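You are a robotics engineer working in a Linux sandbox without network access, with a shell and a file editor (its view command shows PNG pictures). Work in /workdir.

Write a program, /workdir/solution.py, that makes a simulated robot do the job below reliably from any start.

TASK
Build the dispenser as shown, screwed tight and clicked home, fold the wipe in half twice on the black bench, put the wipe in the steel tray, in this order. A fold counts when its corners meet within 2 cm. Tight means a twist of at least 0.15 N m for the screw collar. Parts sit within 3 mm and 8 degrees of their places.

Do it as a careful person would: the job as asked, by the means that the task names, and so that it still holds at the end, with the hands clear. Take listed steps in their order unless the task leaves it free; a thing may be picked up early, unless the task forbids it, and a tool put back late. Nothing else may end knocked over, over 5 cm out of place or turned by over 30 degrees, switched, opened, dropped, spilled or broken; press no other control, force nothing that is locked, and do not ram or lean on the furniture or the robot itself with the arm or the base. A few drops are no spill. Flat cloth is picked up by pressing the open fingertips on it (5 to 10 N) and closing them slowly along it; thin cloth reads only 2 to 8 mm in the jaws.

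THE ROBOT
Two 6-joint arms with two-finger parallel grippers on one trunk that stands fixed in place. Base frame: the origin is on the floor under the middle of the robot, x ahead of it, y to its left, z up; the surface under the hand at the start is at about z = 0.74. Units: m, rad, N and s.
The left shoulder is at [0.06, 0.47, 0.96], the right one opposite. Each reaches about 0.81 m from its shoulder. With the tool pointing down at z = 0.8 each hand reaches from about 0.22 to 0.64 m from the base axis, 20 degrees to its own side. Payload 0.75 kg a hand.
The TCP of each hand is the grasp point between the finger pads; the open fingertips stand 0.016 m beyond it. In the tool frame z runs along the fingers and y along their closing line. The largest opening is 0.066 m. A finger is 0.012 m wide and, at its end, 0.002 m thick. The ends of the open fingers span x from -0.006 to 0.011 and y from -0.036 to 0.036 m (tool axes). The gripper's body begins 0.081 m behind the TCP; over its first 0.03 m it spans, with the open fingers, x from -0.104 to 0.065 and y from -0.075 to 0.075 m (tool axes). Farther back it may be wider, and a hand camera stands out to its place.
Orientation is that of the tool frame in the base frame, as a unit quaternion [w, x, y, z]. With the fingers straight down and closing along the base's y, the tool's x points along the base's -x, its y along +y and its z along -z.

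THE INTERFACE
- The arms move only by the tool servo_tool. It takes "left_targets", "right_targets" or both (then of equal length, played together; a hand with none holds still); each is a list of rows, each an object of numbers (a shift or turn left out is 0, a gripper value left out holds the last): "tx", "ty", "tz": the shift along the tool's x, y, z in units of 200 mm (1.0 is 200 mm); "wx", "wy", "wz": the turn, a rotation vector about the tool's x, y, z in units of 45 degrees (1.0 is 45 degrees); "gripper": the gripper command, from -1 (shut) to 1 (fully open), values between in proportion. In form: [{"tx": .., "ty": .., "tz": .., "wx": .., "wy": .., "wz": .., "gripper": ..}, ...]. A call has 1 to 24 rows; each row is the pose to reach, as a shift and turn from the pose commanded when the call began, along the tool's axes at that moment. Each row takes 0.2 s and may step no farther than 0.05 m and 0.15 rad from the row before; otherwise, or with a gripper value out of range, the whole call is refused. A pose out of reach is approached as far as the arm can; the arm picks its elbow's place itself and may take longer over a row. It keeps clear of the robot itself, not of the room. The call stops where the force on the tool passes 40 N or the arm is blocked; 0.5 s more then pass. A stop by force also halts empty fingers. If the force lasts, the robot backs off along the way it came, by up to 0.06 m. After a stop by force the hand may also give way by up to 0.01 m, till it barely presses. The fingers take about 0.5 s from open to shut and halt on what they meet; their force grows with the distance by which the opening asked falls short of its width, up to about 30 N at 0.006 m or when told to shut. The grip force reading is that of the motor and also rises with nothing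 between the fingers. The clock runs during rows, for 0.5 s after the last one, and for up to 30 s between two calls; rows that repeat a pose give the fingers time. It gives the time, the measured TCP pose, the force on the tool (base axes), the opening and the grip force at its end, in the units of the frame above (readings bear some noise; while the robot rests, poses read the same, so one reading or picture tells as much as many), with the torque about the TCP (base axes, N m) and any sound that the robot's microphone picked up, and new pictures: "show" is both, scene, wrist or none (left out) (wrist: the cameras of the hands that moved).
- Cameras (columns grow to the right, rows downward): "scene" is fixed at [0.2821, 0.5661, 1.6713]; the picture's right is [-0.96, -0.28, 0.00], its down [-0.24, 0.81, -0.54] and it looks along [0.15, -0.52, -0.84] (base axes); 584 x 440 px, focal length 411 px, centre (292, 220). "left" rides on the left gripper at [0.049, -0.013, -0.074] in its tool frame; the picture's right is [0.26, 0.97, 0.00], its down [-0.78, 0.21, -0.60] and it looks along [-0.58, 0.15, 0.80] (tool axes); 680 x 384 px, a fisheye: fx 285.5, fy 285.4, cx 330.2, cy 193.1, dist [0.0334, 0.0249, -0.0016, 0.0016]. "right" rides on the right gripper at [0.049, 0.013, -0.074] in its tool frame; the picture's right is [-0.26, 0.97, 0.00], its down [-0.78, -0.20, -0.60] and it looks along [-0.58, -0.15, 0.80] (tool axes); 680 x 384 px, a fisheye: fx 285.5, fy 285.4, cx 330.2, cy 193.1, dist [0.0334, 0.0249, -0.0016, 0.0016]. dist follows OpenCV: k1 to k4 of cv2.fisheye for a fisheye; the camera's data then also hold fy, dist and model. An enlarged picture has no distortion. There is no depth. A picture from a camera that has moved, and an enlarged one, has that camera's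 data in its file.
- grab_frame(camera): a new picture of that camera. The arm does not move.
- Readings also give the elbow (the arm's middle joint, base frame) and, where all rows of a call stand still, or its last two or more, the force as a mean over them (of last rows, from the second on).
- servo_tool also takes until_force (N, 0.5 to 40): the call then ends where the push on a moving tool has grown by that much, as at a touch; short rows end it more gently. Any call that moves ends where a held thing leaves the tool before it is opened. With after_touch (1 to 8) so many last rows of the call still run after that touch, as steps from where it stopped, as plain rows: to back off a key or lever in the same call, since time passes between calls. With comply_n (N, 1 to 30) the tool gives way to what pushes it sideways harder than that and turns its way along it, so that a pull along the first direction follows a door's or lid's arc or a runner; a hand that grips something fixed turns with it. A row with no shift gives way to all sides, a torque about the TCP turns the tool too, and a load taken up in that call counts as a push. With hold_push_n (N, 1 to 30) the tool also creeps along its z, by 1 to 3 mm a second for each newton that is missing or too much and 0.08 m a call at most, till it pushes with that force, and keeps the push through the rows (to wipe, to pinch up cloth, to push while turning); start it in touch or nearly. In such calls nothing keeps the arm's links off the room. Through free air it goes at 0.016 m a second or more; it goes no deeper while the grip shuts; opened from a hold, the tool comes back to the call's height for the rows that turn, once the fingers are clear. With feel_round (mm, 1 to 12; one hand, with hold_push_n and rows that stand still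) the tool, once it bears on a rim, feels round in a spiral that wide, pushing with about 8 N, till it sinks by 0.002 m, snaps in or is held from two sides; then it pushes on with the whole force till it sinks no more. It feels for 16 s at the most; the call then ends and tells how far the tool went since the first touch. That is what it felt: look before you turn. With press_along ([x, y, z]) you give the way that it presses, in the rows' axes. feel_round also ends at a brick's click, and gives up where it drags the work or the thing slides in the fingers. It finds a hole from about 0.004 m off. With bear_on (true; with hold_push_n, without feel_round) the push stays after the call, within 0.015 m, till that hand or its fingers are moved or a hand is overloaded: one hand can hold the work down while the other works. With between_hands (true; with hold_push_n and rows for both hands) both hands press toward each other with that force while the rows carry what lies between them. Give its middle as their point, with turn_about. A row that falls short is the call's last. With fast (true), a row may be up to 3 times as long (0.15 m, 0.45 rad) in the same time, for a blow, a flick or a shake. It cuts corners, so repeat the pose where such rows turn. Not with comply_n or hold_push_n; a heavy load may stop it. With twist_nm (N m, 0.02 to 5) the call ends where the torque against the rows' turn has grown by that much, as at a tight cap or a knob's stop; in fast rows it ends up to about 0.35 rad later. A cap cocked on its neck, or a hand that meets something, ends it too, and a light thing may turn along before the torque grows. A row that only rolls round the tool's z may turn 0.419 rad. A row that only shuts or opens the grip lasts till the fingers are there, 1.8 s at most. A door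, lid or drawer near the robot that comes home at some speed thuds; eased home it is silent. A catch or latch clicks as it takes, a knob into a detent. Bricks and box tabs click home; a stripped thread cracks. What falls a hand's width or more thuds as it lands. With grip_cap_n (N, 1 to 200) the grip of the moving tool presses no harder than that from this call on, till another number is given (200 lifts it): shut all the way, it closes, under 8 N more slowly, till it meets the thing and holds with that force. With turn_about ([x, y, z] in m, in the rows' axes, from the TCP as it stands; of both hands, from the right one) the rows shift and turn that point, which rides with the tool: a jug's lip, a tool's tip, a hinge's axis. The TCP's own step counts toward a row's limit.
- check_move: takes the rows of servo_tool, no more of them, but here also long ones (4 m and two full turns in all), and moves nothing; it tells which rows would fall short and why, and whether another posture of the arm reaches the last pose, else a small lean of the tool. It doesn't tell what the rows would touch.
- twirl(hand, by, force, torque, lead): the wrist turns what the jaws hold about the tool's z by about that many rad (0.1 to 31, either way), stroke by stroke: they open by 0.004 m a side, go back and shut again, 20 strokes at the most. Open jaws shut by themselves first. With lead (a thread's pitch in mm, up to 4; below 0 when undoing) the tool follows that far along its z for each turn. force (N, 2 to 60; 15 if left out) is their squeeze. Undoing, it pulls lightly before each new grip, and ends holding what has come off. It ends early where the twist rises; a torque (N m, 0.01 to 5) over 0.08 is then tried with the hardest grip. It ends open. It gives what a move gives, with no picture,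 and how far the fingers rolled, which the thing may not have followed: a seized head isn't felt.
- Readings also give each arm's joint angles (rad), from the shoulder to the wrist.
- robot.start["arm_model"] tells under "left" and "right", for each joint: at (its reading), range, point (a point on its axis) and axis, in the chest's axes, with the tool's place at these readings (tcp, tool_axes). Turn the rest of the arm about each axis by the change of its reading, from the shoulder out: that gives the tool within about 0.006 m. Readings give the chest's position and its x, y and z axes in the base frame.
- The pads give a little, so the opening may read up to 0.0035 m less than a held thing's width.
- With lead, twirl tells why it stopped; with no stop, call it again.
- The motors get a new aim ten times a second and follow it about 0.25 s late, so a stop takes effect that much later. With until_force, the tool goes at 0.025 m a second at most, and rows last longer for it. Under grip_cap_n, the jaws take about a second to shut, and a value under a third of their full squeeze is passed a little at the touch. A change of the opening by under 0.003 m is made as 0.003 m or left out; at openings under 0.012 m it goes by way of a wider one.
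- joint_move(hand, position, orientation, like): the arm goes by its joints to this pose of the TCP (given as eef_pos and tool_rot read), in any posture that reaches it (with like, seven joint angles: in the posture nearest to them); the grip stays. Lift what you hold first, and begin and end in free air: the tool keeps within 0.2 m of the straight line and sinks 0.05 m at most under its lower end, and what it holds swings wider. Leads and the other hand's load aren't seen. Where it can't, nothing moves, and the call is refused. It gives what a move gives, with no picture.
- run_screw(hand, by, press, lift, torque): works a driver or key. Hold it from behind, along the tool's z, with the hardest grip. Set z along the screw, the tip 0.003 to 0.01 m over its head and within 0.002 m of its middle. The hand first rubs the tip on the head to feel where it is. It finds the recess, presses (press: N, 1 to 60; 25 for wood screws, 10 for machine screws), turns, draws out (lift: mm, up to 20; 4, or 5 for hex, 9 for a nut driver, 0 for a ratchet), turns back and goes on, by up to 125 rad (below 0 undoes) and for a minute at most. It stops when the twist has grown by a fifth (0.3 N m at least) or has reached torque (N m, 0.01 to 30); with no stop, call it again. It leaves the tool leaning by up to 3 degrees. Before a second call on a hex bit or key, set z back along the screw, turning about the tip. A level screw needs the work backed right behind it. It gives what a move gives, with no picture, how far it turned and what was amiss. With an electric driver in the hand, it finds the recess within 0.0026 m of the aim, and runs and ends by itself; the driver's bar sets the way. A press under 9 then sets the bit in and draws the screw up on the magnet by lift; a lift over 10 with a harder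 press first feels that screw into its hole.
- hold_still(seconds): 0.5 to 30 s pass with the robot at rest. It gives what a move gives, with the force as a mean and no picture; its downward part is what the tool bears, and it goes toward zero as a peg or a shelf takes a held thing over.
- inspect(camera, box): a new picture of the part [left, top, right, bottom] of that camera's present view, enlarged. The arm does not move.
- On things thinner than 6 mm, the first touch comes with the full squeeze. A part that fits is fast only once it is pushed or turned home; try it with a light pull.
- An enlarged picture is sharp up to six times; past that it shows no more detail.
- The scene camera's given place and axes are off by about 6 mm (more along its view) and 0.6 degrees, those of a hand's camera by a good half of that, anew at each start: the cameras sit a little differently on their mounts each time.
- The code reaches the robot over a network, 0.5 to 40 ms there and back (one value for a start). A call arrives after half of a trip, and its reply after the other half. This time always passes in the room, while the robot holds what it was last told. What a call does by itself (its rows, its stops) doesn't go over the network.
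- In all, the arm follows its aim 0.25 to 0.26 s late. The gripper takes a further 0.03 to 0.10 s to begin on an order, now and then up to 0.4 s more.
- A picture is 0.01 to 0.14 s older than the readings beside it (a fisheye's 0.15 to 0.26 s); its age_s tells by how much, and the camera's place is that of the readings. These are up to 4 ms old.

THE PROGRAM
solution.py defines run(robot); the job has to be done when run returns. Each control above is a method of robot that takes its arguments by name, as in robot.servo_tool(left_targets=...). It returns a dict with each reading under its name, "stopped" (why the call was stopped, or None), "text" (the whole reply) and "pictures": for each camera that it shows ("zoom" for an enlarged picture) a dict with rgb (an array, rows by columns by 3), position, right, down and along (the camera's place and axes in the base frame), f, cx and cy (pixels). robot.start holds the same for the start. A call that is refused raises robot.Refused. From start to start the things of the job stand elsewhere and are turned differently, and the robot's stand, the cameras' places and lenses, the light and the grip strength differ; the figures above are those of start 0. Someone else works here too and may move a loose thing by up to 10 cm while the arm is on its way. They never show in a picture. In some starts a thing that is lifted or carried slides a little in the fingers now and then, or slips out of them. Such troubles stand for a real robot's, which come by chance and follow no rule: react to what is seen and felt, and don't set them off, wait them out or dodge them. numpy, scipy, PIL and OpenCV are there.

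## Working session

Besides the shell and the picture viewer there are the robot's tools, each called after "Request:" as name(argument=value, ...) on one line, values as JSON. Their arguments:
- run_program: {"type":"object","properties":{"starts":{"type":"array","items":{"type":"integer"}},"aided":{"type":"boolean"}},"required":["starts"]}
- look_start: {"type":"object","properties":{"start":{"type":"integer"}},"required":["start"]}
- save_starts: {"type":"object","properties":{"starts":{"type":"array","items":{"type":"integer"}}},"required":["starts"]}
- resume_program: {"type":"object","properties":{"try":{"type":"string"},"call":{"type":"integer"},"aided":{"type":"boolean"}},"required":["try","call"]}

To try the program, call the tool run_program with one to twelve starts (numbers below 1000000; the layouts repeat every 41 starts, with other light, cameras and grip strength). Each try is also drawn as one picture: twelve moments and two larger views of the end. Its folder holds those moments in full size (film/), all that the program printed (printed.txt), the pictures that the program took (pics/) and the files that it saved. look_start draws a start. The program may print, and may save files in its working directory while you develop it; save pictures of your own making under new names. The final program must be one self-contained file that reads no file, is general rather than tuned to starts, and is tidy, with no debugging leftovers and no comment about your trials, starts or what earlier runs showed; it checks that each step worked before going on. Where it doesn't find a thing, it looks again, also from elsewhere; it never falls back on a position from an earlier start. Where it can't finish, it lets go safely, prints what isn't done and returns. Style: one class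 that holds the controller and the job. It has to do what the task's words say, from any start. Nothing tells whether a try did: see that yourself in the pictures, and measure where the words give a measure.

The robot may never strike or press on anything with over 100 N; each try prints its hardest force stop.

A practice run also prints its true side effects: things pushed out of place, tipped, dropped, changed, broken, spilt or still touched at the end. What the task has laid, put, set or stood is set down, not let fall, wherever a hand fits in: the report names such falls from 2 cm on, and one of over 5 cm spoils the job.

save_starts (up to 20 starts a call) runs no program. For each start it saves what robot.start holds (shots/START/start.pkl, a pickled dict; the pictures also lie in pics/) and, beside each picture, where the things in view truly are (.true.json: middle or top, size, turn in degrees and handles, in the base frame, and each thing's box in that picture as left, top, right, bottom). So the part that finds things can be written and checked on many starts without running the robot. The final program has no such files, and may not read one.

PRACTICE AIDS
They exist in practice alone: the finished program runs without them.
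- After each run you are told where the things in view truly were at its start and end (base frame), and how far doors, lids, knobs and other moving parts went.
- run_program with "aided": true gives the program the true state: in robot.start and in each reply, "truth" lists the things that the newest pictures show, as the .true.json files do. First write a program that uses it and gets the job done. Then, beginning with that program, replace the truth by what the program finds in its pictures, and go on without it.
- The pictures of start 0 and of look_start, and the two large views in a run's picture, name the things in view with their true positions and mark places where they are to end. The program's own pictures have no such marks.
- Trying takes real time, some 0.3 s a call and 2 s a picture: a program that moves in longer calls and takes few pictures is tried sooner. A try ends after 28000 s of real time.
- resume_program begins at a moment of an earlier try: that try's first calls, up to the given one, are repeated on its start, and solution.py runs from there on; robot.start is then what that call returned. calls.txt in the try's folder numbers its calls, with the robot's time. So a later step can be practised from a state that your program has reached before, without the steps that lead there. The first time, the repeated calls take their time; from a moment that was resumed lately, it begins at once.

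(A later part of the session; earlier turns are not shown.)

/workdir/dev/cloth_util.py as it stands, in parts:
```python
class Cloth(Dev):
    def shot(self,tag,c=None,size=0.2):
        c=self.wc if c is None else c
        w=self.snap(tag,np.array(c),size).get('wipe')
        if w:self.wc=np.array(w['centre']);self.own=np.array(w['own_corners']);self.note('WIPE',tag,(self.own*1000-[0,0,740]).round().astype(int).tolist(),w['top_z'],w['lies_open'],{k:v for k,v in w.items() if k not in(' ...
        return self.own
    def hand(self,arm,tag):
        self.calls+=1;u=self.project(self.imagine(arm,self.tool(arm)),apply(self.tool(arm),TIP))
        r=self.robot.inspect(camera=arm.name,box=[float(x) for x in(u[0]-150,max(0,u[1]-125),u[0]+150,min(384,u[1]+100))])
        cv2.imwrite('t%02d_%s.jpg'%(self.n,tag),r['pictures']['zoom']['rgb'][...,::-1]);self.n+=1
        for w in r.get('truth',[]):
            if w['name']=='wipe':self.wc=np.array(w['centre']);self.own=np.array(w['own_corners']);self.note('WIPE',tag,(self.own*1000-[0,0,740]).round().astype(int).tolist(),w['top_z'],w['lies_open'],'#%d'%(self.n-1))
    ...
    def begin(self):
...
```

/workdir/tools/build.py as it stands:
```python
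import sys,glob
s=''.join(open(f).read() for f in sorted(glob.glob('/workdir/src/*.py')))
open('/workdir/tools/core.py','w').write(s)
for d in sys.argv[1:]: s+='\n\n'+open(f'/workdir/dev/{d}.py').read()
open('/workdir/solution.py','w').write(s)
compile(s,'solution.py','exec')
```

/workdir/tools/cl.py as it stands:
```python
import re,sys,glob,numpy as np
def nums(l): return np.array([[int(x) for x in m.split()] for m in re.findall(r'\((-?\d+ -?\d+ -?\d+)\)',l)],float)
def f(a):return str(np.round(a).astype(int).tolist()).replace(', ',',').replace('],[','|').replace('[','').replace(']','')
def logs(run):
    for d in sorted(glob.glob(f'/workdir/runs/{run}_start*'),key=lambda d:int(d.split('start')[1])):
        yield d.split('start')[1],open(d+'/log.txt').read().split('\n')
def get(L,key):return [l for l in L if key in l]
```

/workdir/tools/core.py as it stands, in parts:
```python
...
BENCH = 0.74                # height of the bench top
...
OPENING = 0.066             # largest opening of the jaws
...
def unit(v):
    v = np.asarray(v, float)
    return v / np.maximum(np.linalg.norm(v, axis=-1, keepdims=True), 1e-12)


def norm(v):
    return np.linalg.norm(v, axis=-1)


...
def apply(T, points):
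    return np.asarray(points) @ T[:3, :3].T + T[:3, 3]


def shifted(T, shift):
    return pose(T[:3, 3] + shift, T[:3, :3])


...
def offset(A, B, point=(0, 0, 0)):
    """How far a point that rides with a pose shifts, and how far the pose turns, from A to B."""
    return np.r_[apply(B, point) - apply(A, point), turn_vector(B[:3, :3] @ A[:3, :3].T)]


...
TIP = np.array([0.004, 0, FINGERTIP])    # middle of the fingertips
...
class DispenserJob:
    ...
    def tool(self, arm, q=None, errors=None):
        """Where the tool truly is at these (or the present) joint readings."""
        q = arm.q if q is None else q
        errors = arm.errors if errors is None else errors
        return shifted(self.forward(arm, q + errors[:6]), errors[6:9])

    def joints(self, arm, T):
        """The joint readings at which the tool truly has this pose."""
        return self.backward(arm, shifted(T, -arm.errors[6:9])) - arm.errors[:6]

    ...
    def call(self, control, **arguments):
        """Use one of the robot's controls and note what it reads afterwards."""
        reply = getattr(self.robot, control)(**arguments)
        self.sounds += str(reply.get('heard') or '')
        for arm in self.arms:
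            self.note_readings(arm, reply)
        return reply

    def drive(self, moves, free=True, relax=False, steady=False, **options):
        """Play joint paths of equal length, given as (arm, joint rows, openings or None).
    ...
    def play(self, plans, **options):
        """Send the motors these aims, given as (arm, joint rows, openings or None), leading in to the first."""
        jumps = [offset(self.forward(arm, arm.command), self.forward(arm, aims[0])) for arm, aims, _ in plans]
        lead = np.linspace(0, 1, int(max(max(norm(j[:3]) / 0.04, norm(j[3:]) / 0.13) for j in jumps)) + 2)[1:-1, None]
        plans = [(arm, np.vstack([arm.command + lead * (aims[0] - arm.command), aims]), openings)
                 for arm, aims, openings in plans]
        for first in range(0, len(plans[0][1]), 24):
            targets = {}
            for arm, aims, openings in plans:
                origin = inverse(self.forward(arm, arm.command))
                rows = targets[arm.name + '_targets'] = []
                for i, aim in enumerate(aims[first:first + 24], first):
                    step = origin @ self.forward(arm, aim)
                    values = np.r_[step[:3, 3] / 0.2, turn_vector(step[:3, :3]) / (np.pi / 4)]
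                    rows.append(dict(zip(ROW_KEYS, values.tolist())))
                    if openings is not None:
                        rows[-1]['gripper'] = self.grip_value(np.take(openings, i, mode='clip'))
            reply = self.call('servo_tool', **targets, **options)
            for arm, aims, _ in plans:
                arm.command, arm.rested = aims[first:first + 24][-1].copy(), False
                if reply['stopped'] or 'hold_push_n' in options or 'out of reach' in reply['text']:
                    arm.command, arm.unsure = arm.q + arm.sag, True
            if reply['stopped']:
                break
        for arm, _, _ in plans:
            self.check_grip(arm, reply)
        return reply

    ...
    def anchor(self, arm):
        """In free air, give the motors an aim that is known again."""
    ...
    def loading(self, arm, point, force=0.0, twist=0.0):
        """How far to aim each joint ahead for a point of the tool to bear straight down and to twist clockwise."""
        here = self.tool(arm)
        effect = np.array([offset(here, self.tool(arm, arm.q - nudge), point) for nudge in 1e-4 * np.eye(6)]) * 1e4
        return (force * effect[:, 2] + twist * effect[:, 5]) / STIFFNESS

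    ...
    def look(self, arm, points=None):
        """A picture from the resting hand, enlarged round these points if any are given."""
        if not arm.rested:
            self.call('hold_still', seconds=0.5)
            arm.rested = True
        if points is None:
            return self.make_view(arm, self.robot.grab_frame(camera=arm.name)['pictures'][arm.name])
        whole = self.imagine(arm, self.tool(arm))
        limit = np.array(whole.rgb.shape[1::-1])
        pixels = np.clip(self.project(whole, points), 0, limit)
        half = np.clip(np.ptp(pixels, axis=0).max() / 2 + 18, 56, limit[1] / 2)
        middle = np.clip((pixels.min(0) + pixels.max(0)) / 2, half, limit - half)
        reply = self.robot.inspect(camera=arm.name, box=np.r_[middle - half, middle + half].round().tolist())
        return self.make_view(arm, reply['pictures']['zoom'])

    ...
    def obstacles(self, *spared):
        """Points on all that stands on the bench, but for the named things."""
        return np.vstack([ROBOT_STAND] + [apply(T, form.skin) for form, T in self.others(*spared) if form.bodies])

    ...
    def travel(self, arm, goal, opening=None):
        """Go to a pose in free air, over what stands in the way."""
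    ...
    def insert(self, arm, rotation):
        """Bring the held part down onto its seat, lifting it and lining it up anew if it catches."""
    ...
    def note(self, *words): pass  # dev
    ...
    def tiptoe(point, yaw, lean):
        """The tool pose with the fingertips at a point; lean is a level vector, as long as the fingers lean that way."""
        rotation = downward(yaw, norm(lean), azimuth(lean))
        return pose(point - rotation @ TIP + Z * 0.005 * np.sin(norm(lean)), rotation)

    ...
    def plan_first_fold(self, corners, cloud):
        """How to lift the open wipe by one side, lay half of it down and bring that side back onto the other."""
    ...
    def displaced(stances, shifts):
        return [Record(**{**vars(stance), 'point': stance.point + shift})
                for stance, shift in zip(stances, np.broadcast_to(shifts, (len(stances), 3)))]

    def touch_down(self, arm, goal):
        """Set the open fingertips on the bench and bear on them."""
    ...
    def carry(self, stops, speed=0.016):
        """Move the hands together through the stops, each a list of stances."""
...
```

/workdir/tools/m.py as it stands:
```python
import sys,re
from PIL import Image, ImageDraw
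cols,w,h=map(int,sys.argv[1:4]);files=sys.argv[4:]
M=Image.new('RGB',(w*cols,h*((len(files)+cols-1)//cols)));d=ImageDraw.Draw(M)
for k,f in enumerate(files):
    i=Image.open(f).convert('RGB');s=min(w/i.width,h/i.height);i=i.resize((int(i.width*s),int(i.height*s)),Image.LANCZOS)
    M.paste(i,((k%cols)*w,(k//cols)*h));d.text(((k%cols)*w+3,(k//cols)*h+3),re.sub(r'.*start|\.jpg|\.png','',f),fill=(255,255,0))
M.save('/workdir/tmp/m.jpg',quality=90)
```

```bash
cd /workdir; export OMP_NUM_THREADS=1 OPENBLAS_NUM_THREADS=1
cat > dev/cloth5.py <<'E'
def run(robot):
    j=Cloth(robot)
    try:main(j,robot)
    except Exception:j.note(traceback.format_exc());print(traceback.format_exc()[-200:])
VAR=[(22,0.36),(22,1),(11,1),(2,1),(11,0.6),(30,0.36)]
def main(j,robot):
    L,R=j.arms;j.begin();mm=j.mm
    k=[0,3,5,9,18,7,8,10,12,4,15,2].index(j.layout);cloud=j.obstacles()
    order=[np.argmin(norm(j.own+j.gauge-c)) for c in j.wipe]
    def corners():
        c=j.own[order]+j.gauge;c[:,2]=BENCH;return c
    plan=j.plan_first_fold(j.wipe,cloud);idx=plan.hold.indices;out=plan.hold.outwards
    for t in range(5):
        d0,ratio=VAR[(k+t)%6];j.note('VARIANT',d0,ratio);c=corners()[idx]
        start=j.displaced(plan.hold.stances,c-out*d0/1000-[s.point for s in plan.hold.stances])
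        for s in start:
            T=j.tiptoe(s.point,s.yaw,s.lean);j.travel(s.arm,shifted(T,Z*0.03),OPENING);j.touch_down(s.arm,T)
        def rel(tag):
            o=[]
            for a,i,u in zip(j.arms,idx,out):
                B=np.array([u,np.cross(Z,u),Z]);o.append(((j.own[order][i]+j.gauge-apply(j.tool(a),TIP))@B.T*1000).round().astype(int).tolist())
            j.note('REL',tag,o,'W',*['%.1f'%(a.width*1000) for a in j.arms],'own',order[idx[0]],order[idx[1]])
        T0=[j.tool(a) for a in j.arms]
        for end in ((0.045,0.03,0.015,0) if t==0 else (0,)):
            for _ in range(4):
                widths=np.r_[np.arange(end,max(a.width for a in j.arms),0.005)[::-1],end,end];moves=[]
                for a,u,T in zip(j.arms,out,T0):
                    op=np.minimum(widths,a.width)
                    moves.append((a,[j.joints(a,shifted(T,u*ratio*(o-OPENING)/2)) for o in op]+j.loading(a,TIP,3),op))
                if not j.drive(moves,free=False,steady=True,grip_cap_n=200)['stopped']:break
            if t==0:
                for a in j.arms:j.hand(a,'close')
                rel('close')
        j.note('SLID',[((offset(T,j.tool(a),TIP)[:3])@np.array([u,np.cross(Z,u),Z]).T*1000).round().astype(int).tolist() for a,u,T in zip(j.arms,out,T0)])
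        down=j.displaced(start,[apply(j.tool(s.arm),TIP)-s.point for s in start])
        up=j.displaced(down,Z*0.035-out*0.003-out.mean(0)*0.01);j.carry([down,up],0.012)
        for a in j.arms:j.anchor(a);j.hand(a,'held')
        rel('held')
        if t==4:break
        low=j.displaced(down,Z*0.01-out*0.003+out.mean(0)*0.008);j.carry([up,low],0.012);tips=[apply(j.tool(a),TIP) for a in j.arms]
        j.call('servo_tool',**{a.name+'_targets':[{'gripper':1}]*2 for a in j.arms});j.carry([low,j.displaced(low,Z*0.03)]);j.shot('laid')
        j.note('LAND',[((j.own[order][i]+j.gauge-p)@np.array([u,np.cross(Z,u),Z]).T*1000).round().astype(int).tolist() for i,u,p in zip(idx,out,tips)])
    res=plan.result;ex=unit(res[3]-res[0]);o=res[:2].mean(0);ey=np.cross(Z,ex);D=norm(up[0].point-up[1].point)
    def stop(base,s,z,sw):
        r=[]
        for b in base:
            side=np.sign((b.point-o)@ey);r.append(Record(**{**vars(b),'point':o+ex*s+ey*side*D/2+Z*z,'yaw':b.yaw-side*sw*np.pi/4}))
        return r
    def low(tag):
        j.shot(tag,o+Z*0.1,0.22);c=(j.own+j.gauge-o)@np.array([ex,ey,Z]).T;c=c[np.argsort(c[:,2])[:2]];j.note('LOW',tag,(c[np.argsort(-c[:,1])]*1000).round().astype(int).tolist())
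    last=up
    for sw,fast in((0,0),(1,0),(1,1),(0,1)):
        j.note('HANG',sw,fast,D)
        top=stop(plan.stops[0],-0.04,0.3,sw);j.carry([last,top],0.025);j.call('hold_still',seconds=2.0);low('top')
        last=stop(plan.stops[3],0.15,0.125,sw);j.carry([top,last],0.045 if fast else 0.018);low('crease')
E
python tools/build.py cache util cloth_util cloth5
```

```text
(no output)
```

Request:
run_program(starts=[0,3,5,9,18,7,8,10,12,4,15,2], aided=true)

```text
start 0: the program ran to its end; ended at 177 s after 119 calls; force stops 0; side effects: ck wipe is still touched; picture: runs/022_start0/film.png
truly, at the start (base frame, m): dispenser bottle middle [0.59, 0.209, 0.783], turned -68.0 degrees; dispenser pump middle [0.66, 0.358, 0.752], turned 157.0 degrees; travel lock sleeve middle [0.44, 0.381, 0.752], turned -84.0 degrees; screw collar middle [0.506, 0.38, 0.747], turned -166.0 degrees; pump dish middle [0.322, 0.244, 0.75], turned 137.0 degrees; dust cover middle [0.355, 0.378, 0.747], turned -147.0 degrees; wipe middle [0.456, -0.036, 0.74], its own corners [[0.306, 0.127, 0.741], [0.294, -0.175, 0.741], [0.597, -0.193, 0.741], [0.609, 0.11, 0.741]], 100% lying open; black bench top [0.602, 0.0, 0.74], turned -90.0 degrees; tray top [0.46, -0.335, 0.744], turned -90.0 degrees; steel tray middle [0.46, -0.335, 0.751], turned -90.0 degrees; pump stand middle [0.585, 0.39, 0.779], turned -90.0 degrees
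truly, at the end (base frame, m): dispenser bottle middle [0.59, 0.209, 0.783], turned -68.0 degrees; dispenser pump middle [0.66, 0.358, 0.752], turned 157.0 degrees; travel lock sleeve middle [0.44, 0.381, 0.752], turned -84.0 degrees; screw collar middle [0.506, 0.38, 0.747], turned -166.0 degrees; pump dish middle [0.322, 0.244, 0.75], turned 137.0 degrees; dust cover middle [0.355, 0.378, 0.747], turned -147.0 degrees; wipe middle [0.433, -0.046, 0.78], its own corners [[0.495, 0.082, 0.863], [0.433, -0.17, 0.863], [0.275, -0.155, 0.741], [0.395, 0.105, 0.741]], 64% lying open; black bench top [0.602, 0.0, 0.74], turned -90.0 degrees; tray top [0.46, -0.335, 0.744], turned -90.0 degrees; steel tray middle [0.46, -0.335, 0.751], turned -90.0 degrees; dispenser leaflet middle [0.822, 0.181, 0.873], turned -89.0 degrees; pump stand middle [0.585, 0.39, 0.779], turned -90.0 degrees

start 3: the program ran to its end; ended at 215 s after 127 calls; force stops 0; side effects: ck wipe is still touched; picture: runs/022_start3/film.png
truly, at the start (base frame, m): dispenser bottle middle [0.486, 0.415, 0.783], turned -89.0 degrees; dispenser pump middle [0.337, 0.498, 0.752], turned -64.0 degrees; travel lock sleeve middle [0.341, 0.177, 0.752], turned 51.0 degrees; screw collar middle [0.372, 0.236, 0.747], turned 82.0 degrees; pump dish middle [0.353, 0.363, 0.75], turned -86.0 degrees; dust cover middle [0.573, 0.193, 0.747], turned -78.0 degrees; wipe middle [0.487, -0.019, 0.74], its own corners [[0.327, 0.135, 0.741], [0.334, -0.167, 0.741], [0.637, -0.167, 0.741], [0.631, 0.136, 0.741]], 100% lying open; black bench top [0.602, 0.0, 0.74], turned -90.0 degrees; tray top [0.46, -0.335, 0.744], turned -90.0 degrees; steel tray middle [0.46, -0.335, 0.751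], turned -90.0 degrees; pump stand middle [0.585, 0.39, 0.779], turned -90.0 degrees
truly, at the end (base frame, m): dispenser bottle middle [0.486, 0.415, 0.783], turned -89.0 degrees; dispenser pump middle [0.337, 0.498, 0.752], turned -64.0 degrees; travel lock sleeve middle [0.341, 0.177, 0.752], turned 51.0 degrees; screw collar middle [0.372, 0.236, 0.747], turned 82.0 degrees; pump dish middle [0.353, 0.363, 0.75], turned -86.0 degrees; dust cover middle [0.573, 0.193, 0.747], turned -78.0 degrees; wipe middle [0.425, -0.012, 0.785], its own corners [[0.444, 0.107, 0.893], [0.445, -0.138, 0.875], [0.3, -0.147, 0.741], [0.393, 0.097, 0.741]], 56% lying open; black bench top [0.602, 0.0, 0.74], turned -90.0 degrees; tray top [0.46, -0.335, 0.744], turned -90.0 degrees; steel tray middle [0.46, -0.335, 0.751], turned -90.0 degrees; dispenser leaflet middle [0.791, 0.067, 0.873], turned -97.0 degrees; pump stand middle [0.585, 0.39, 0.779], turned -90.0 degrees

start 5: the program ran to its end; ended at 214 s after 121 calls; force stops 0; side effects: ck wipe is still touched; picture: runs/022_start5/film.png
truly, at the start (base frame, m): dispenser bottle middle [0.329, 0.372, 0.783], turned -122.0 degrees; dispenser pump middle [0.407, 0.229, 0.752], turned 114.0 degrees; travel lock sleeve middle [0.506, 0.435, 0.752], turned -59.0 degrees; screw collar middle [0.55, 0.349, 0.747], turned -7.0 degrees; pump dish middle [0.59, 0.232, 0.75], turned -10.0 degrees; dust cover middle [0.525, 0.525, 0.747], turned 112.0 degrees; wipe middle [0.513, 0.013, 0.74], its own corners [[0.36, 0.174, 0.741], [0.353, -0.129, 0.741], [0.657, -0.141, 0.741], [0.663, 0.161, 0.741]], 100% lying open; black bench top [0.602, 0.05, 0.74], turned -90.0 degrees; tray top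 [0.46, -0.285, 0.744], turned -90.0 degrees; pump stand middle [0.585, 0.44, 0.779], turned -90.0 degrees; steel tray middle [0.46, -0.285, 0.751], turned -90.0 degrees; dispenser leaflet middle [0.79, 0.221, 0.873], turned -92.0 degrees
truly, at the end (base frame, m): dispenser bottle middle [0.329, 0.372, 0.783], turned -122.0 degrees; dispenser pump middle [0.407, 0.229, 0.752], turned 114.0 degrees; travel lock sleeve middle [0.506, 0.435, 0.752], turned -59.0 degrees; screw collar middle [0.55, 0.349, 0.747], turned -7.0 degrees; pump dish middle [0.59, 0.232, 0.75], turned -10.0 degrees; dust cover middle [0.525, 0.525, 0.747], turned 112.0 degrees; wipe middle [0.473, 0.062, 0.785], its own corners [[0.384, 0.165, 0.872], [0.569, -0.018, 0.874], [0.479, -0.121, 0.741], [0.38, 0.125, 0.741]], 55% lying open; black bench top [0.602, 0.05, 0.74], turned -90.0 degrees; tray top [0.46, -0.285, 0.744], turned -90.0 degrees; dispenser leaflet middle [0.79, 0.221, 0.873], turned -92.0 degrees; steel tray middle [0.46, -0.285, 0.751], turned -90.0 degrees; pump stand middle [0.585, 0.44, 0.779], turned -90.0 degrees

start 9: the program ran to its end; ended at 197 s after 125 calls; force stops 4, the hardest at 40 N; side effects: ck wipe is still touched; picture: runs/022_start9/film.png
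truly, at the start (base frame, m): dispenser bottle middle [0.397, 0.437, 0.783], turned 77.0 degrees; dispenser pump middle [0.647, 0.467, 0.752], turned 177.0 degrees; travel lock sleeve middle [0.374, 0.291, 0.752], turned 113.0 degrees; screw collar middle [0.312, 0.255, 0.747], turned -141.0 degrees; pump dish middle [0.508, 0.481, 0.75], turned 61.0 degrees; dust cover middle [0.586, 0.316, 0.747], turned 7.0 degrees; wipe middle [0.446, 0.039, 0.74], its own corners [[0.303, 0.209, 0.741], [0.277, -0.092, 0.741], [0.579, -0.124, 0.741], [0.606, 0.177, 0.741]], 100% lying open; black bench top [0.602, 0.05, 0.74], turned -90.0 degrees; tray top [0.46, -0.285, 0.744], turned -90.0 degrees; pump stand middle [0.585, 0.44, 0.779], turned -90.0 degrees; steel tray middle [0.46, -0.285, 0.751], turned -90.0 degrees
truly, at the end (base frame, m): dispenser bottle middle [0.397, 0.437, 0.783], turned 77.0 degrees; dispenser pump middle [0.647, 0.467, 0.752], turned 177.0 degrees; travel lock sleeve middle [0.374, 0.291, 0.752], turned 113.0 degrees; screw collar middle [0.312, 0.255, 0.747], turned -141.0 degrees; pump dish middle [0.508, 0.481, 0.75], turned 61.0 degrees; dust cover middle [0.586, 0.316, 0.747], turned 7.0 degrees; wipe middle [0.484, 0.054, 0.783], its own corners [[0.397, 0.153, 0.861], [0.558, -0.017, 0.881], [0.502, -0.126, 0.741], [0.312, 0.108, 0.741]], 54% lying open; tray top [0.46, -0.285, 0.744], turned -90.0 degrees; dispenser leaflet middle [0.771, 0.143, 0.873], turned -78.0 degrees; steel tray middle [0.46, -0.285, 0.751], turned -90.0 degrees; pump stand middle [0.585, 0.44, 0.779], turned -90.0 degrees

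start 18: the program ran to its end; ended at 200 s after 120 calls; force stops 0; side effects: ck wipe is still touched; picture: runs/022_start18/film.png
truly, at the start (base frame, m): dispenser bottle middle [0.322, 0.257, 0.783], turned -172.0 degrees; dispenser pump middle [0.417, 0.465, 0.752], turned -24.0 degrees; travel lock sleeve middle [0.468, 0.361, 0.752], turned -152.0 degrees; screw collar middle [0.563, 0.26, 0.747], turned 20.0 degrees; pump dish middle [0.317, 0.403, 0.75], turned -162.0 degrees; dust cover middle [0.545, 0.352, 0.747], turned -69.0 degrees; wipe middle [0.458, 0.003, 0.74], its own corners [[0.298, 0.157, 0.741], [0.304, -0.145, 0.741], [0.608, -0.145, 0.741], [0.602, 0.158, 0.741]], 100% lying open; black bench top [0.552, 0.05, 0.74], turned -90.0 degrees; tray top [0.41, -0.285, 0.744], turned -90.0 degrees; pump stand middle [0.535, 0.44, 0.779], turned -90.0 degrees; steel tray middle [0.41, -0.285, 0.751], turned -90.0 degrees
truly, at the end (base frame, m): dispenser bottle middle [0.322, 0.257, 0.783], turned -172.0 degrees; dispenser pump middle [0.417, 0.465, 0.752], turned -24.0 degrees; travel lock sleeve middle [0.468, 0.361, 0.752], turned -152.0 degrees; screw collar middle [0.563, 0.26, 0.747], turned 20.0 degrees; pump dish middle [0.317, 0.403, 0.75], turned -162.0 degrees; dust cover middle [0.545, 0.352, 0.747], turned -69.0 degrees; wipe middle [0.4, 0.028, 0.779], its own corners [[0.393, 0.131, 0.875], [0.444, -0.047, 0.862], [0.314, -0.137, 0.741], [0.271, 0.161, 0.741]], 58% lying open; black bench top [0.552, 0.05, 0.74], turned -90.0 degrees; tray top [0.41, -0.285, 0.744], turned -90.0 degrees; steel tray middle [0.41, -0.285, 0.751], turned -90.0 degrees; pump stand middle [0.535, 0.44, 0.779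], turned -90.0 degrees; dispenser leaflet middle [0.786, 0.279, 0.873], turned -94.0 degrees

start 7: the program ran to its end; ended at 188 s after 112 calls; force stops 0; side effects: ck wipe is still touched; picture: runs/022_start7/film.png
truly, at the start (base frame, m): dispenser bottle middle [0.395, 0.34, 0.783], turned 103.0 degrees; dispenser pump middle [0.371, 0.183, 0.752], turned -102.0 degrees; travel lock sleeve middle [0.324, 0.355, 0.752], turned -128.0 degrees; screw collar middle [0.312, 0.417, 0.747], turned -87.0 degrees; pump dish middle [0.549, 0.177, 0.75], turned -178.0 degrees; dust cover middle [0.549, 0.258, 0.747], turned 163.0 degrees; wipe middle [0.426, -0.006, 0.74], its own corners [[0.261, 0.143, 0.741], [0.277, -0.159, 0.741], [0.581, -0.149, 0.741], [0.565, 0.153, 0.741]], 100% lying open; black bench top [0.602, 0.0, 0.74], turned -90.0 degrees; tray top [0.46, -0.335, 0.744], turned -90.0 degrees; pump stand middle [0.585, 0.39, 0.779], turned -90.0 degrees; steel tray middle [0.46, -0.335, 0.751], turned -90.0 degrees
truly, at the end (base frame, m): dispenser bottle middle [0.395, 0.34, 0.783], turned 103.0 degrees; dispenser pump middle [0.383, 0.182, 0.752], turned -125.0 degrees; travel lock sleeve middle [0.324, 0.355, 0.752], turned -128.0 degrees; screw collar middle [0.312, 0.417, 0.747], turned -87.0 degrees; pump dish middle [0.549, 0.177, 0.75], turned -178.0 degrees; dust cover middle [0.549, 0.258, 0.747], turned 163.0 degrees; wipe middle [0.431, -0.022, 0.782], its own corners [[0.454, 0.099, 0.874], [0.456, -0.153, 0.862], [0.296, -0.14, 0.741], [0.369, 0.152, 0.741]], 56% lying open; tray top [0.46, -0.335, 0.744], turned -90.0 degrees; steel tray middle [0.46, -0.335, 0.751], turned -90.0 degrees;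 dispenser leaflet middle [0.775, 0.124, 0.873], turned -75.0 degrees; pump stand middle [0.585, 0.39, 0.779], turned -90.0 degrees

start 8: the program ran to its end; ended at 230 s after 141 calls; force stops 0; side effects: ck wipe is still touched; picture: runs/022_start8/film.png
truly, at the start (base frame, m): dispenser bottle middle [0.318, 0.523, 0.783], turned 151.0 degrees; dispenser pump middle [0.603, 0.219, 0.752], turned 102.0 degrees; travel lock sleeve middle [0.605, 0.166, 0.752], turned 161.0 degrees; screw collar middle [0.308, 0.219, 0.747], turned 142.0 degrees; pump dish middle [0.623, 0.351, 0.75], turned -85.0 degrees; dust cover middle [0.41, 0.448, 0.747], turned 9.0 degrees; wipe middle [0.386, 0.023, 0.74], its own corners [[0.211, 0.16, 0.741], [0.248, -0.14, 0.741], [0.551, -0.109, 0.741], [0.513, 0.192, 0.741]], 100% lying open; black bench top [0.552, 0.05, 0.74], turned -90.0 degrees; tray top [0.41, -0.285, 0.744], turned -90.0 degrees; steel tray middle [0.41, -0.285, 0.751], turned -90.0 degrees; pump stand middle [0.535, 0.44, 0.779], turned -90.0 degrees
truly, at the end (base frame, m): dispenser bottle middle [0.318, 0.523, 0.783], turned 151.0 degrees; dispenser pump middle [0.603, 0.219, 0.752], turned 102.0 degrees; travel lock sleeve middle [0.605, 0.166, 0.752], turned 161.0 degrees; screw collar middle [0.308, 0.219, 0.747], turned 142.0 degrees; pump dish middle [0.623, 0.351, 0.75], turned -85.0 degrees; dust cover middle [0.41, 0.448, 0.747], turned 9.0 degrees; wipe middle [0.294, 0.003, 0.79], its own corners [[0.463, 0.081, 0.741], [0.267, -0.094, 0.741], [0.263, -0.09, 0.875], [0.311, 0.136, 0.869]], 48% lying open; black bench top [0.552, 0.05, 0.74], turned -90.0 degrees; tray top [0.41, -0.285, 0.744], turned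 -90.0 degrees; steel tray middle [0.41, -0.285, 0.751], turned -90.0 degrees; pump stand middle [0.535, 0.44, 0.779], turned -90.0 degrees

start 10: the program ran to its end; ended at 210 s after 120 calls; force stops 0; side effects: ck wipe is still touched; picture: runs/022_start10/film.png
truly, at the start (base frame, m): dispenser bottle middle [0.302, 0.476, 0.783], turned 58.0 degrees; dispenser pump middle [0.441, 0.232, 0.752], turned 129.0 degrees; travel lock sleeve middle [0.688, 0.432, 0.752], turned -8.0 degrees; screw collar middle [0.253, 0.224, 0.747], turned -118.0 degrees; pump dish middle [0.345, 0.222, 0.75], turned 172.0 degrees; dust cover middle [0.289, 0.317, 0.747], turned -14.0 degrees; wipe middle [0.459, 0.009, 0.74], its own corners [[0.304, 0.168, 0.741], [0.3, -0.134, 0.741], [0.604, -0.144, 0.741], [0.608, 0.159, 0.741]], 100% lying open; black bench top [0.552, 0.05, 0.74], turned -90.0 degrees; tray top [0.41, -0.285, 0.744], turned -90.0 degrees; pump stand middle [0.535, 0.44, 0.779], turned -90.0 degrees; steel tray middle [0.41, -0.285, 0.751], turned -90.0 degrees
truly, at the end (base frame, m): dispenser bottle middle [0.302, 0.476, 0.783], turned 58.0 degrees; dispenser pump middle [0.441, 0.232, 0.752], turned 129.0 degrees; travel lock sleeve middle [0.688, 0.432, 0.752], turned -8.0 degrees; screw collar middle [0.253, 0.224, 0.747], turned -118.0 degrees; pump dish middle [0.345, 0.222, 0.75], turned 172.0 degrees; dust cover middle [0.289, 0.317, 0.747], turned -14.0 degrees; wipe middle [0.445, 0.054, 0.797], its own corners [[0.352, 0.147, 0.875], [0.52, -0.016, 0.888], [0.479, -0.103, 0.741], [0.312, 0.136, 0.741]], 41% lying open; tray top [0.41, -0.285, 0.744], turned -90.0 degrees; dispenser leaflet middle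 [0.747, 0.139, 0.873], turned -75.0 degrees; steel tray middle [0.41, -0.285, 0.751], turned -90.0 degrees; pump stand middle [0.535, 0.44, 0.779], turned -90.0 degrees

start 12: the program ran to its end; ended at 216 s after 114 calls; force stops 0; side effects: ck wipe is still touched; picture: runs/022_start12/film.png
truly, at the start (base frame, m): dispenser bottle middle [0.494, 0.25, 0.783], turned -178.0 degrees; dispenser pump middle [0.303, 0.319, 0.752], turned 6.0 degrees; travel lock sleeve middle [0.71, 0.486, 0.752], turned -83.0 degrees; screw collar middle [0.389, 0.546, 0.747], turned -62.0 degrees; pump dish middle [0.483, 0.534, 0.75], turned -106.0 degrees; dust cover middle [0.359, 0.46, 0.747], turned 134.0 degrees; wipe middle [0.375, 0.014, 0.74], its own corners [[0.203, 0.154, 0.741], [0.235, -0.147, 0.741], [0.537, -0.121, 0.741], [0.505, 0.18, 0.741]], 100% lying open; black bench top [0.552, 0.05, 0.74], turned -90.0 degrees; tray top [0.41, -0.285, 0.744], turned -90.0 degrees; pump stand middle [0.535, 0.44, 0.779], turned -90.0 degrees; steel tray middle [0.41, -0.285, 0.751], turned -90.0 degrees; dispenser leaflet middle [0.75, 0.123, 0.873], turned -95.0 degrees
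truly, at the end (base frame, m): dispenser bottle middle [0.494, 0.25, 0.783], turned -178.0 degrees; dispenser pump middle [0.303, 0.319, 0.752], turned 6.0 degrees; travel lock sleeve middle [0.71, 0.486, 0.752], turned -83.0 degrees; screw collar middle [0.389, 0.546, 0.747], turned -62.0 degrees; pump dish middle [0.483, 0.534, 0.75], turned -106.0 degrees; dust cover middle [0.359, 0.46, 0.747], turned 134.0 degrees; wipe middle [0.454, 0.053, 0.802], its own corners [[0.37, 0.146, 0.858], [0.539, -0.022, 0.852], [0.515, -0.071, 0.742], [0.336, 0.12, 0.741]], 40% lying open; black bench top [0.552, 0.05, 0.74], turned -90.0 degrees; tray top [0.41, -0.285, 0.744], turned -90.0 degrees; dispenser leaflet middle [0.75, 0.123, 0.873], turned -95.0 degrees; steel tray middle [0.41, -0.285, 0.751], turned -90.0 degrees; pump stand middle [0.535, 0.44, 0.779], turned -90.0 degrees

start 4: the program ran to its end; ended at 204 s after 124 calls; force stops 2, the hardest at 40 N; side effects: ck wipe is still touched; picture: runs/022_start4/film.png
truly, at the start (base frame, m): dispenser bottle middle [0.492, 0.53, 0.783], turned 21.0 degrees; dispenser pump middle [0.382, 0.297, 0.752], turned -46.0 degrees; travel lock sleeve middle [0.38, 0.53, 0.752], turned 78.0 degrees; screw collar middle [0.569, 0.282, 0.747], turned 9.0 degrees; pump dish middle [0.301, 0.178, 0.75], turned -119.0 degrees; dust cover middle [0.444, 0.419, 0.747], turned -100.0 degrees; wipe middle [0.448, -0.021, 0.74], its own corners [[0.285, 0.129, 0.741], [0.298, -0.173, 0.741], [0.601, -0.166, 0.741], [0.589, 0.137, 0.741]], 100% lying open; black bench top [0.552, 0.0, 0.74], turned -90.0 degrees; tray top [0.41, -0.335, 0.744], turned -90.0 degrees; pump stand middle [0.535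, 0.39, 0.779], turned -90.0 degrees; steel tray middle [0.41, -0.335, 0.751], turned -90.0 degrees
truly, at the end (base frame, m): dispenser bottle middle [0.492, 0.53, 0.783], turned 21.0 degrees; dispenser pump middle [0.382, 0.297, 0.752], turned -46.0 degrees; travel lock sleeve middle [0.38, 0.53, 0.752], turned 78.0 degrees; screw collar middle [0.569, 0.282, 0.747], turned 9.0 degrees; pump dish middle [0.299, 0.189, 0.75], turned -111.0 degrees; dust cover middle [0.444, 0.419, 0.747], turned -100.0 degrees; wipe middle [0.458, 0.023, 0.794], its own corners [[0.343, 0.09, 0.88], [0.542, -0.034, 0.878], [0.54, -0.128, 0.741], [0.305, -0.001, 0.741]], 41% lying open; black bench top [0.552, 0.0, 0.74], turned -90.0 degrees; tray top [0.41, -0.335, 0.744], turned -90.0 degrees; dispenser leaflet middle [0.778, 0.181, 0.873], turned -84.0 degrees; pump stand middle [0.535, 0.39, 0.779], turned -90.0 degrees; steel tray middle [0.41, -0.335, 0.751], turned -90.0 degrees

start 15: the program ran to its end; ended at 254 s after 142 calls; force stops 2, the hardest at 50 N; side effects: ck wipe is still touched; picture: runs/022_start15/film.png
truly, at the start (base frame, m): dispenser bottle middle [0.579, 0.497, 0.783], turned 72.0 degrees; dispenser pump middle [0.358, 0.175, 0.752], turned -93.0 degrees; travel lock sleeve middle [0.395, 0.313, 0.752], turned 155.0 degrees; screw collar middle [0.314, 0.348, 0.747], turned 137.0 degrees; pump dish middle [0.576, 0.187, 0.75], turned -76.0 degrees; dust cover middle [0.688, 0.386, 0.747], turned -114.0 degrees; wipe middle [0.466, -0.054, 0.74], its own corners [[0.3, 0.093, 0.741], [0.319, -0.209, 0.741], [0.622, -0.195, 0.741], [0.603, 0.107, 0.741]], 100% lying open; black bench top [0.602, 0.0, 0.74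], turned -90.0 degrees; steel tray middle [0.46, -0.335, 0.751], turned -90.0 degrees; pump stand middle [0.585, 0.39, 0.779], turned -90.0 degrees
truly, at the end (base frame, m): dispenser bottle middle [0.579, 0.497, 0.783], turned 72.0 degrees; dispenser pump middle [0.358, 0.175, 0.752], turned -93.0 degrees; travel lock sleeve middle [0.395, 0.313, 0.752], turned 155.0 degrees; screw collar middle [0.314, 0.348, 0.747], turned 137.0 degrees; pump dish middle [0.576, 0.187, 0.75], turned -76.0 degrees; dust cover middle [0.688, 0.386, 0.747], turned -114.0 degrees; wipe middle [0.442, -0.042, 0.794], its own corners [[0.454, 0.078, 0.873], [0.447, -0.128, 0.87], [0.392, -0.164, 0.741], [0.332, 0.082, 0.741]], 43% lying open; black bench top [0.602, 0.0, 0.74], turned -90.0 degrees; tray top [0.459, -0.332, 0.744], turned -91.0 degrees; steel tray middle [0.459, -0.332, 0.751], turned -91.0 degrees; dispenser leaflet middle [0.8, 0.03, 0.873], turned -102.0 degrees; pump stand middle [0.585, 0.39, 0.779], turned -90.0 degrees

start 2: the program ran to its end; ended at 203 s after 121 calls; force stops 0; side effects: ck wipe is still touched; picture: runs/022_start2/film.png
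truly, at the start (base frame, m): dispenser bottle middle [0.442, 0.377, 0.783], turned 32.0 degrees; dispenser pump middle [0.581, 0.506, 0.752], turned 17.0 degrees; travel lock sleeve middle [0.431, 0.303, 0.752], turned -151.0 degrees; screw collar middle [0.703, 0.188, 0.747], turned -161.0 degrees; pump dish middle [0.419, 0.2, 0.75], turned -87.0 degrees; dust cover middle [0.746, 0.503, 0.747], turned 3.0 degrees; wipe middle [0.5, -0.026, 0.74], its own corners [[0.323, 0.108, 0.741], [0.365, -0.192, 0.741], [0.667, -0.155, 0.741], [0.625, 0.145, 0.741]], 100% lying open; black bench top [0.652, 0.0, 0.74], turned -90.0 degrees; tray top [0.51, -0.335, 0.744], turned -90.0 degrees; pump stand middle [0.635, 0.39, 0.779], turned -90.0 degrees
truly, at the end (base frame, m): dispenser bottle middle [0.442, 0.377, 0.783], turned 32.0 degrees; dispenser pump middle [0.581, 0.506, 0.752], turned 17.0 degrees; travel lock sleeve middle [0.431, 0.303, 0.752], turned -151.0 degrees; screw collar middle [0.703, 0.188, 0.747], turned -161.0 degrees; pump dish middle [0.419, 0.2, 0.75], turned -87.0 degrees; dust cover middle [0.746, 0.503, 0.747], turned 3.0 degrees; wipe middle [0.453, -0.027, 0.781], its own corners [[0.476, 0.1, 0.875], [0.488, -0.147, 0.866], [0.325, -0.165, 0.741], [0.358, 0.136, 0.741]], 61% lying open; black bench top [0.652, 0.0, 0.74], turned -90.0 degrees; tray top [0.51, -0.335, 0.744], turned -90.0 degrees; steel tray middle [0.51, -0.335, 0.751], turned -90.0 degrees; pump stand middle [0.635, 0.39, 0.779], turned -90.0 degrees; dispenser leaflet middle [0.866, 0.173, 0.873], turned -87.0 degrees
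```

```bash
cd /workdir; cat > tmp/d5.py <<'E'
import sys;sys.path.insert(0,'tools')
from cl import *
from collections import defaultdict
V=defaultdict(list);H=defaultdict(list)
for s,L in logs(sys.argv[1]):
    t=-1
    for l in L:
        if 'VARIANT' in l:t+=1;v=' '.join(l.split()[3:]);V[v].append(f'{s}.{t}')
        if 'SLID' in l:V[v][-1]+=' slid '+f(nums(l)[:,:2])
        if 'REL held' in l:V[v][-1]+='  held '+f(nums(l))+' '+l.split('W')[1]
        if 'LAND' in l:V[v][-1]+='  land '+f(nums(l))
        if 'HANG' in l:h=' '.join(l.split()[3:5]);H[h].append(f'{s} D{l.split()[-1][2:5]}')
        if 'LOW' in l:H[h][-1]+='  '+f(nums(l))
for k,v in list(V.items())+list(H.items()):
    print(k)
    for x in sorted(v,key=lambda x:x.split()[0].split('.')[-1]) if k in V else v:print('   ',x)
E
python tmp/d5.py 022
```

```text
22 0.3600
    0.0 slid -7,2|-5,-4  held 15,0,4|16,-3,0  1.8 1.8 own 0 1  land 27,-2,-8|26,-5,-6
    8.0 slid -4,0|-11,0  held -5,0,0|17,5,2  1.2 2.2 own 3 2  land 6,-3,-7|18,3,-8
    2.1 slid -7,-2|-8,-8  held 22,0,14|15,1,-2  2.9 1.9 own 0 1  land 35,-7,6|31,-6,-3
    7.1 slid -5,-1|-5,2  held 19,0,4|7,-1,2  1.5 2.3 own 0 1  land 24,-15,-9|27,-12,-9
    15.2 slid -12,-4|-13,0  held 27,0,3|25,-3,16  1.9 1.9 own 0 1  land 43,1,-8|34,-12,9
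    18.2 slid -5,0|-10,-2  held 26,-2,0|18,-1,5  2.0 2.3 own 0 1  land 38,-2,-11|33,-16,-7
    4.3 slid -5,2|-6,-6  held 12,1,12|11,2,34  2.0 1.5 own 0 1  land 28,10,3|28,16,7
    9.3 slid -6,1|-11,0  held 20,4,4|8,1,29  2.3 1.9 own 0 1  land 40,-1,-7|47,11,-13
    5.4 slid -7,2|-12,2  held 26,-4,11|9,-3,15  2.0 1.6 own 0 1
    12.4 slid -5,9|-7,-2  held 16,3,3|23,0,1  1.8 1.7 own 0 1
22 1
    3.0 slid -23,6|-27,1  held 11,1,13|18,9,-1  2.2 1.8 own 0 1  land 34,-1,4|53,3,-6
    10.0 slid -27,3|-28,-7  held 17,1,11|12,6,-3  2.2 2.2 own 0 1  land 39,-8,4|41,3,0
    0.1 slid -25,0|-21,-3  held 20,-2,-1|16,0,-2  2.2 1.8 own 0 1  land 45,-1,-12|37,-1,-7
    8.1 slid -7,2|-23,-3  held 7,0,1|23,-13,3  1.5 2.8 own 3 2  land 21,-10,-8|38,-5,-7
    2.2 slid -27,0|-27,-7  held 29,-3,12|17,1,1  1.9 1.4 own 0 1  land 43,-19,0|38,-2,-5
    7.2 slid -32,0|-22,-8  held 24,-1,21|6,-1,1  1.9 1.9 own 0 1  land 41,-24,-4|29,-3,-9
    15.3 slid -30,2|-27,5  held 29,8,0|18,-4,3  1.5 1.9 own 0 1  land 48,-1,-6|23,16,-10
    18.3 slid -27,1|-33,0  held 28,-1,10|25,-4,19  2.6 1.7 own 0 1  land 42,-3,-8|37,-26,-11
    4.4 slid -22,7|-25,1  held 20,3,16|23,3,21  2.5 1.5 own 0 1
    9.4 slid -17,1|-30,0  held 17,3,1|4,0,26  1.5 1.5 own 0 1
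11 1
    5.0 slid -22,-7|-21,-6  held 6,-1,-1|15,-1,1  2.0 2.2 own 0 1  land 19,-5,-6|31,-4,-6
    12.0 slid -21,5|-23,-7  held 11,2,8|8,-1,-2  1.9 1.7 own 0 1  land 25,-3,-9|27,3,-12
    3.1 slid -24,4|-27,-2  held 10,1,13|12,1,-1  1.8 1.8 own 0 1  land 33,-9,6|38,-2,-7
    10.1 slid -33,-2|-29,-5  held 20,-1,11|12,0,0  2.6 2.2 own 0 1  land 46,0,2|35,0,-7
    0.2 slid -25,4|-25,0  held 19,-4,1|12,-2,1  2.2 1.4 own 0 1  land 38,-11,-7|36,1,-9
    8.2 slid -5,2|-22,-5  held 5,1,1|23,6,3  1.2 2.2 own 3 2  land 17,-13,-8|34,-9,-10
    2.3 slid -27,2|-27,-7  held 22,2,7|12,1,1  2.4 1.4 own 0 1  land 41,-19,1|36,-4,-6
    7.3 slid -28,-1|-21,-8  held 8,-1,13|2,-1,1  1.9 1.5 own 0 1  land 30,-13,1|28,2,-8
    15.4 slid -28,7|-30,2  held 17,-2,9|19,-4,5  2.5 1.5 own 0 1
    18.4 slid -23,3|-31,-1  held 14,-2,11|2,0,-1  2.3 2.3 own 0 1
2 1
    4.0 slid -22,8|-21,-9  held -4,0,-1|22,-2,-29  1.5 0.0 own 0 1  land 15,-10,-1|14,8,-6
    9.0 slid -21,-1|-24,-6  held 6,2,0|2,1,-4  1.5 0.8 own 0 1  land 20,-4,-4|19,1,-14
    5.1 slid -25,-2|-24,5  held 5,-1,6|5,-1,1  1.7 1.8 own 0 1  land 18,-14,-6|22,-9,-6
    12.1 slid -21,8|-22,-6  held -3,-1,1|5,0,0  1.0 1.5 own 0 1  land 21,-3,-9|22,7,-14
    3.2 slid -24,3|-28,-3  held 8,0,16|2,0,3  2.2 1.4 own 0 1  land 29,-5,5|25,3,-7
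    10.2 slid -29,1|-26,-6  held 13,0,11|3,0,4  2.6 1.0 own 0 1  land 26,-2,0|23,2,-5
    0.3 slid -25,2|-25,-3  held 14,0,4|7,-2,0  2.2 2.2 own 0 1  land 27,-7,-8|25,0,-8
    8.3 slid -8,0|-22,-4  held 2,1,1|22,3,7  1.5 2.2 own 3 2  land 10,-11,-8|32,9,-10
    2.4 slid -27,0|-27,-4  held 13,1,11|5,1,1  1.9 1.5 own 0 1
    7.4 slid -25,2|-21,-5  held 7,-1,12|1,0,0  1.5 1.1 own 0 1
11 0.6000
    15.0 slid -25,1|-16,0  held 50,3,-52|37,-8,-45  0.0 0.0 own 0 1  land 43,-5,-28|27,4,-17
    18.0 slid -12,1|-10,-12  held 12,-1,4|10,0,-2  1.7 1.7 own 0 1  land 24,-6,-10|25,1,-8
    4.1 slid -7,6|-7,-4  held 3,1,12|0,1,5  2.2 1.5 own 0 1  land 15,1,3|16,7,-7
    9.1 slid -10,0|-9,-7  held 16,3,7|2,1,4  1.5 0.4 own 0 1  land 25,-1,-3|24,10,-12
    5.2 slid -12,-2|-15,7  held 7,-1,5|2,-1,2  1.8 1.8 own 0 1  land 31,-3,-11|27,-9,-8
    12.2 slid -11,5|-10,-3  held 9,1,7|6,-1,-1  2.0 1.8 own 0 1  land 21,0,-8|24,11,-14
    3.3 slid -12,0|-13,-3  held 11,1,13|3,-1,3  1.8 1.8 own 0 1  land 24,1,5|26,7,-6
    10.3 slid -17,2|-15,-4  held 16,0,10|3,0,3  2.4 1.9 own 0 1  land 29,-2,0|28,6,-5
    0.4 slid -11,-1|-13,0  held 17,-3,4|9,-2,-1  2.2 1.4 own 0 1
    8.4 slid -5,-1|-16,-3  held 8,0,1|20,3,15  1.9 1.9 own 3 2
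30 0.3600
    2.0 slid -6,1|-8,-7  held 14,1,13|19,-2,-2  2.2 1.5 own 0 1  land 28,-1,5|35,-5,-7
    7.0 slid -7,5|-11,1  held 21,-1,2|15,-3,14  1.9 1.5 own 0 1  land 23,-19,-10|43,-8,-7
    15.1 slid -15,1|-13,0  held 25,7,-5|11,3,29  1.5 2.2 own 0 1  land 37,14,-15|31,-11,17
    18.1 slid -6,-1|-10,-1  held 26,-2,1|12,-1,11  2.0 1.7 own 0 1  land 40,-3,-10|31,-12,-4
    4.2 slid -12,-1|-11,1  held 14,1,13|7,-1,34  2.5 1.8 own 0 1  land 33,8,1|34,12,14
    9.2 slid -7,1|-12,0  held 20,4,2|-1,3,31  1.5 1.5 own 0 1  land 40,1,-8|35,-8,15
    5.3 slid -12,4|-13,0  held 29,-10,5|28,-5,6  1.9 1.9 own 0 1  land 43,-7,-8|44,-14,-6
    12.3 slid -9,2|-13,3  held 15,3,7|30,-11,7  1.8 1.7 own 0 1  land 32,17,-6|45,10,-12
    3.4 slid -11,-1|-11,2  held 19,5,27|15,-2,13  1.8 1.8 own 0 1
    10.4 slid -11,0|-12,0  held 29,-9,11|-1,0,27  2.4 1.9 own 0 1
0 0
    0 D237  -41,148,51|-34,-146,39  29,154,1|-1,-147,1
    2 D233  -60,151,63|-51,-136,42  38,161,1|12,-139,1
    3 D221  13,151,73|-47,-132,48  68,149,1|5,-126,1
    4 D207  -7,111,60|-66,-143,84  66,107,1|55,-153,1
    5 D235  16,156,75|-74,-123,46  50,169,1|6,-129,1
    7 D240  -47,158,94|2,-115,34  45,177,1|25,-116,1
    8 D211  38,161,88|-52,-93,22  103,187,1|-3,-97,1
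    9 D223  -46,146,66|-47,-133,41  64,149,1|26,-149,1
    10 D210  -22,150,97|-14,-133,55  92,140,1|51,-140,1
    12 D212  22,127,75|-11,-156,75  61,133,1|41,-168,1
    15 D183  -37,90,56|-91,-118,91  46,92,1|57,-147,1
    18 D170  -63,129,75|-67,-112,45  71,156,1|28,-140,1
1 0
    0 D237  -15,137,50|-30,-155,44  40,127,1|-12,-154,1
    2 D233  -59,145,60|-78,-138,47  14,155,1|1,-146,1
    3 D221  2,132,77|-70,-134,47  48,154,1|-7,-138,1
    4 D207  -38,120,69|-83,-139,82  56,117,1|19,-144,1
    5 D235  18,134,77|-77,-134,47  85,124,1|-9,-132,1
    7 D240  -67,147,89|-22,-128,39  19,170,1|16,-125,1
    8 D211  42,98,89|-65,-112,33  103,159,1|-23,-111,1
    9 D223  -73,135,73|-31,-140,40  35,149,1|2,-150,1
    10 D210  -13,139,108|-3,-141,67  52,129,1|51,-160,1
    12 D212  32,98,75|-15,-150,83  52,113,1|71,-158,2
    15 D183  -38,100,67|-30,-152,94  50,108,1|98,-138,2
    18 D170  -50,134,88|-43,-137,56  82,153,1|26,-143,1
1 1
    0 D237  -5,126,53|-30,-153,43  37,111,1|-29,-152,1
    2 D233  -57,150,62|-77,-136,45  -6,155,1|-17,-147,1
    3 D221  3,123,74|-71,-134,48  72,103,1|-18,-136,1
    4 D207  -48,113,66|-61,-142,81  37,117,1|44,-146,1
    5 D235  24,126,80|-75,-132,45  87,77,1|-16,-131,1
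    7 D240  -76,143,92|-25,-129,41  38,174,1|-24,-121,1
    8 D211  31,104,87|-66,-110,32  122,107,1|-32,-108,1
    9 D223  -44,135,75|-42,-146,43  35,148,1|-8,-150,1
    10 D210  -29,145,104|-11,-145,65  62,133,1|63,-150,1
    12 D212  36,95,73|3,-130,83  88,98,1|100,-127,1
    15 D183  -36,97,64|6,-153,96  39,101,1|100,-143,1
    18 D170  -44,136,87|-51,-136,56  53,155,1|7,-142,1
0 1
    0 D237  -2,135,52|-39,-155,41  34,130,1|-14,-152,1
    2 D233  -34,156,60|-63,-135,42  20,162,1|-13,-139,1
    3 D221  22,132,75|-75,-124,47  86,115,1|-7,-129,1
    4 D207  -36,105,56|-57,-154,82  36,105,1|44,-162,1
    5 D235  20,142,75|-77,-127,49  102,115,1|-2,-129,1
    7 D240  -68,154,92|-42,-118,34  61,181,1|-12,-111,1
    8 D211  32,151,86|-67,-97,28  127,124,1|-17,-96,1
    9 D223  -64,142,69|-47,-136,39  43,152,1|12,-148,1
    10 D210  -16,154,101|-7,-138,62  101,150,1|51,-137,1
    12 D212  4,132,72|-9,-143,73  95,120,1|86,-142,2
    15 D183  -46,104,59|-48,-139,82  19,107,1|79,-139,1
    18 D170  -30,149,73|-82,-118,48  34,158,1|-2,-141,1
```

```bash
cd /workdir; python tools/m.py 8 200 200 runs/022_start{0,3,5,9,18,7}/t0{0,2,4,6,1,3,5,7}_close.jpg
```

```text
(no output)
```

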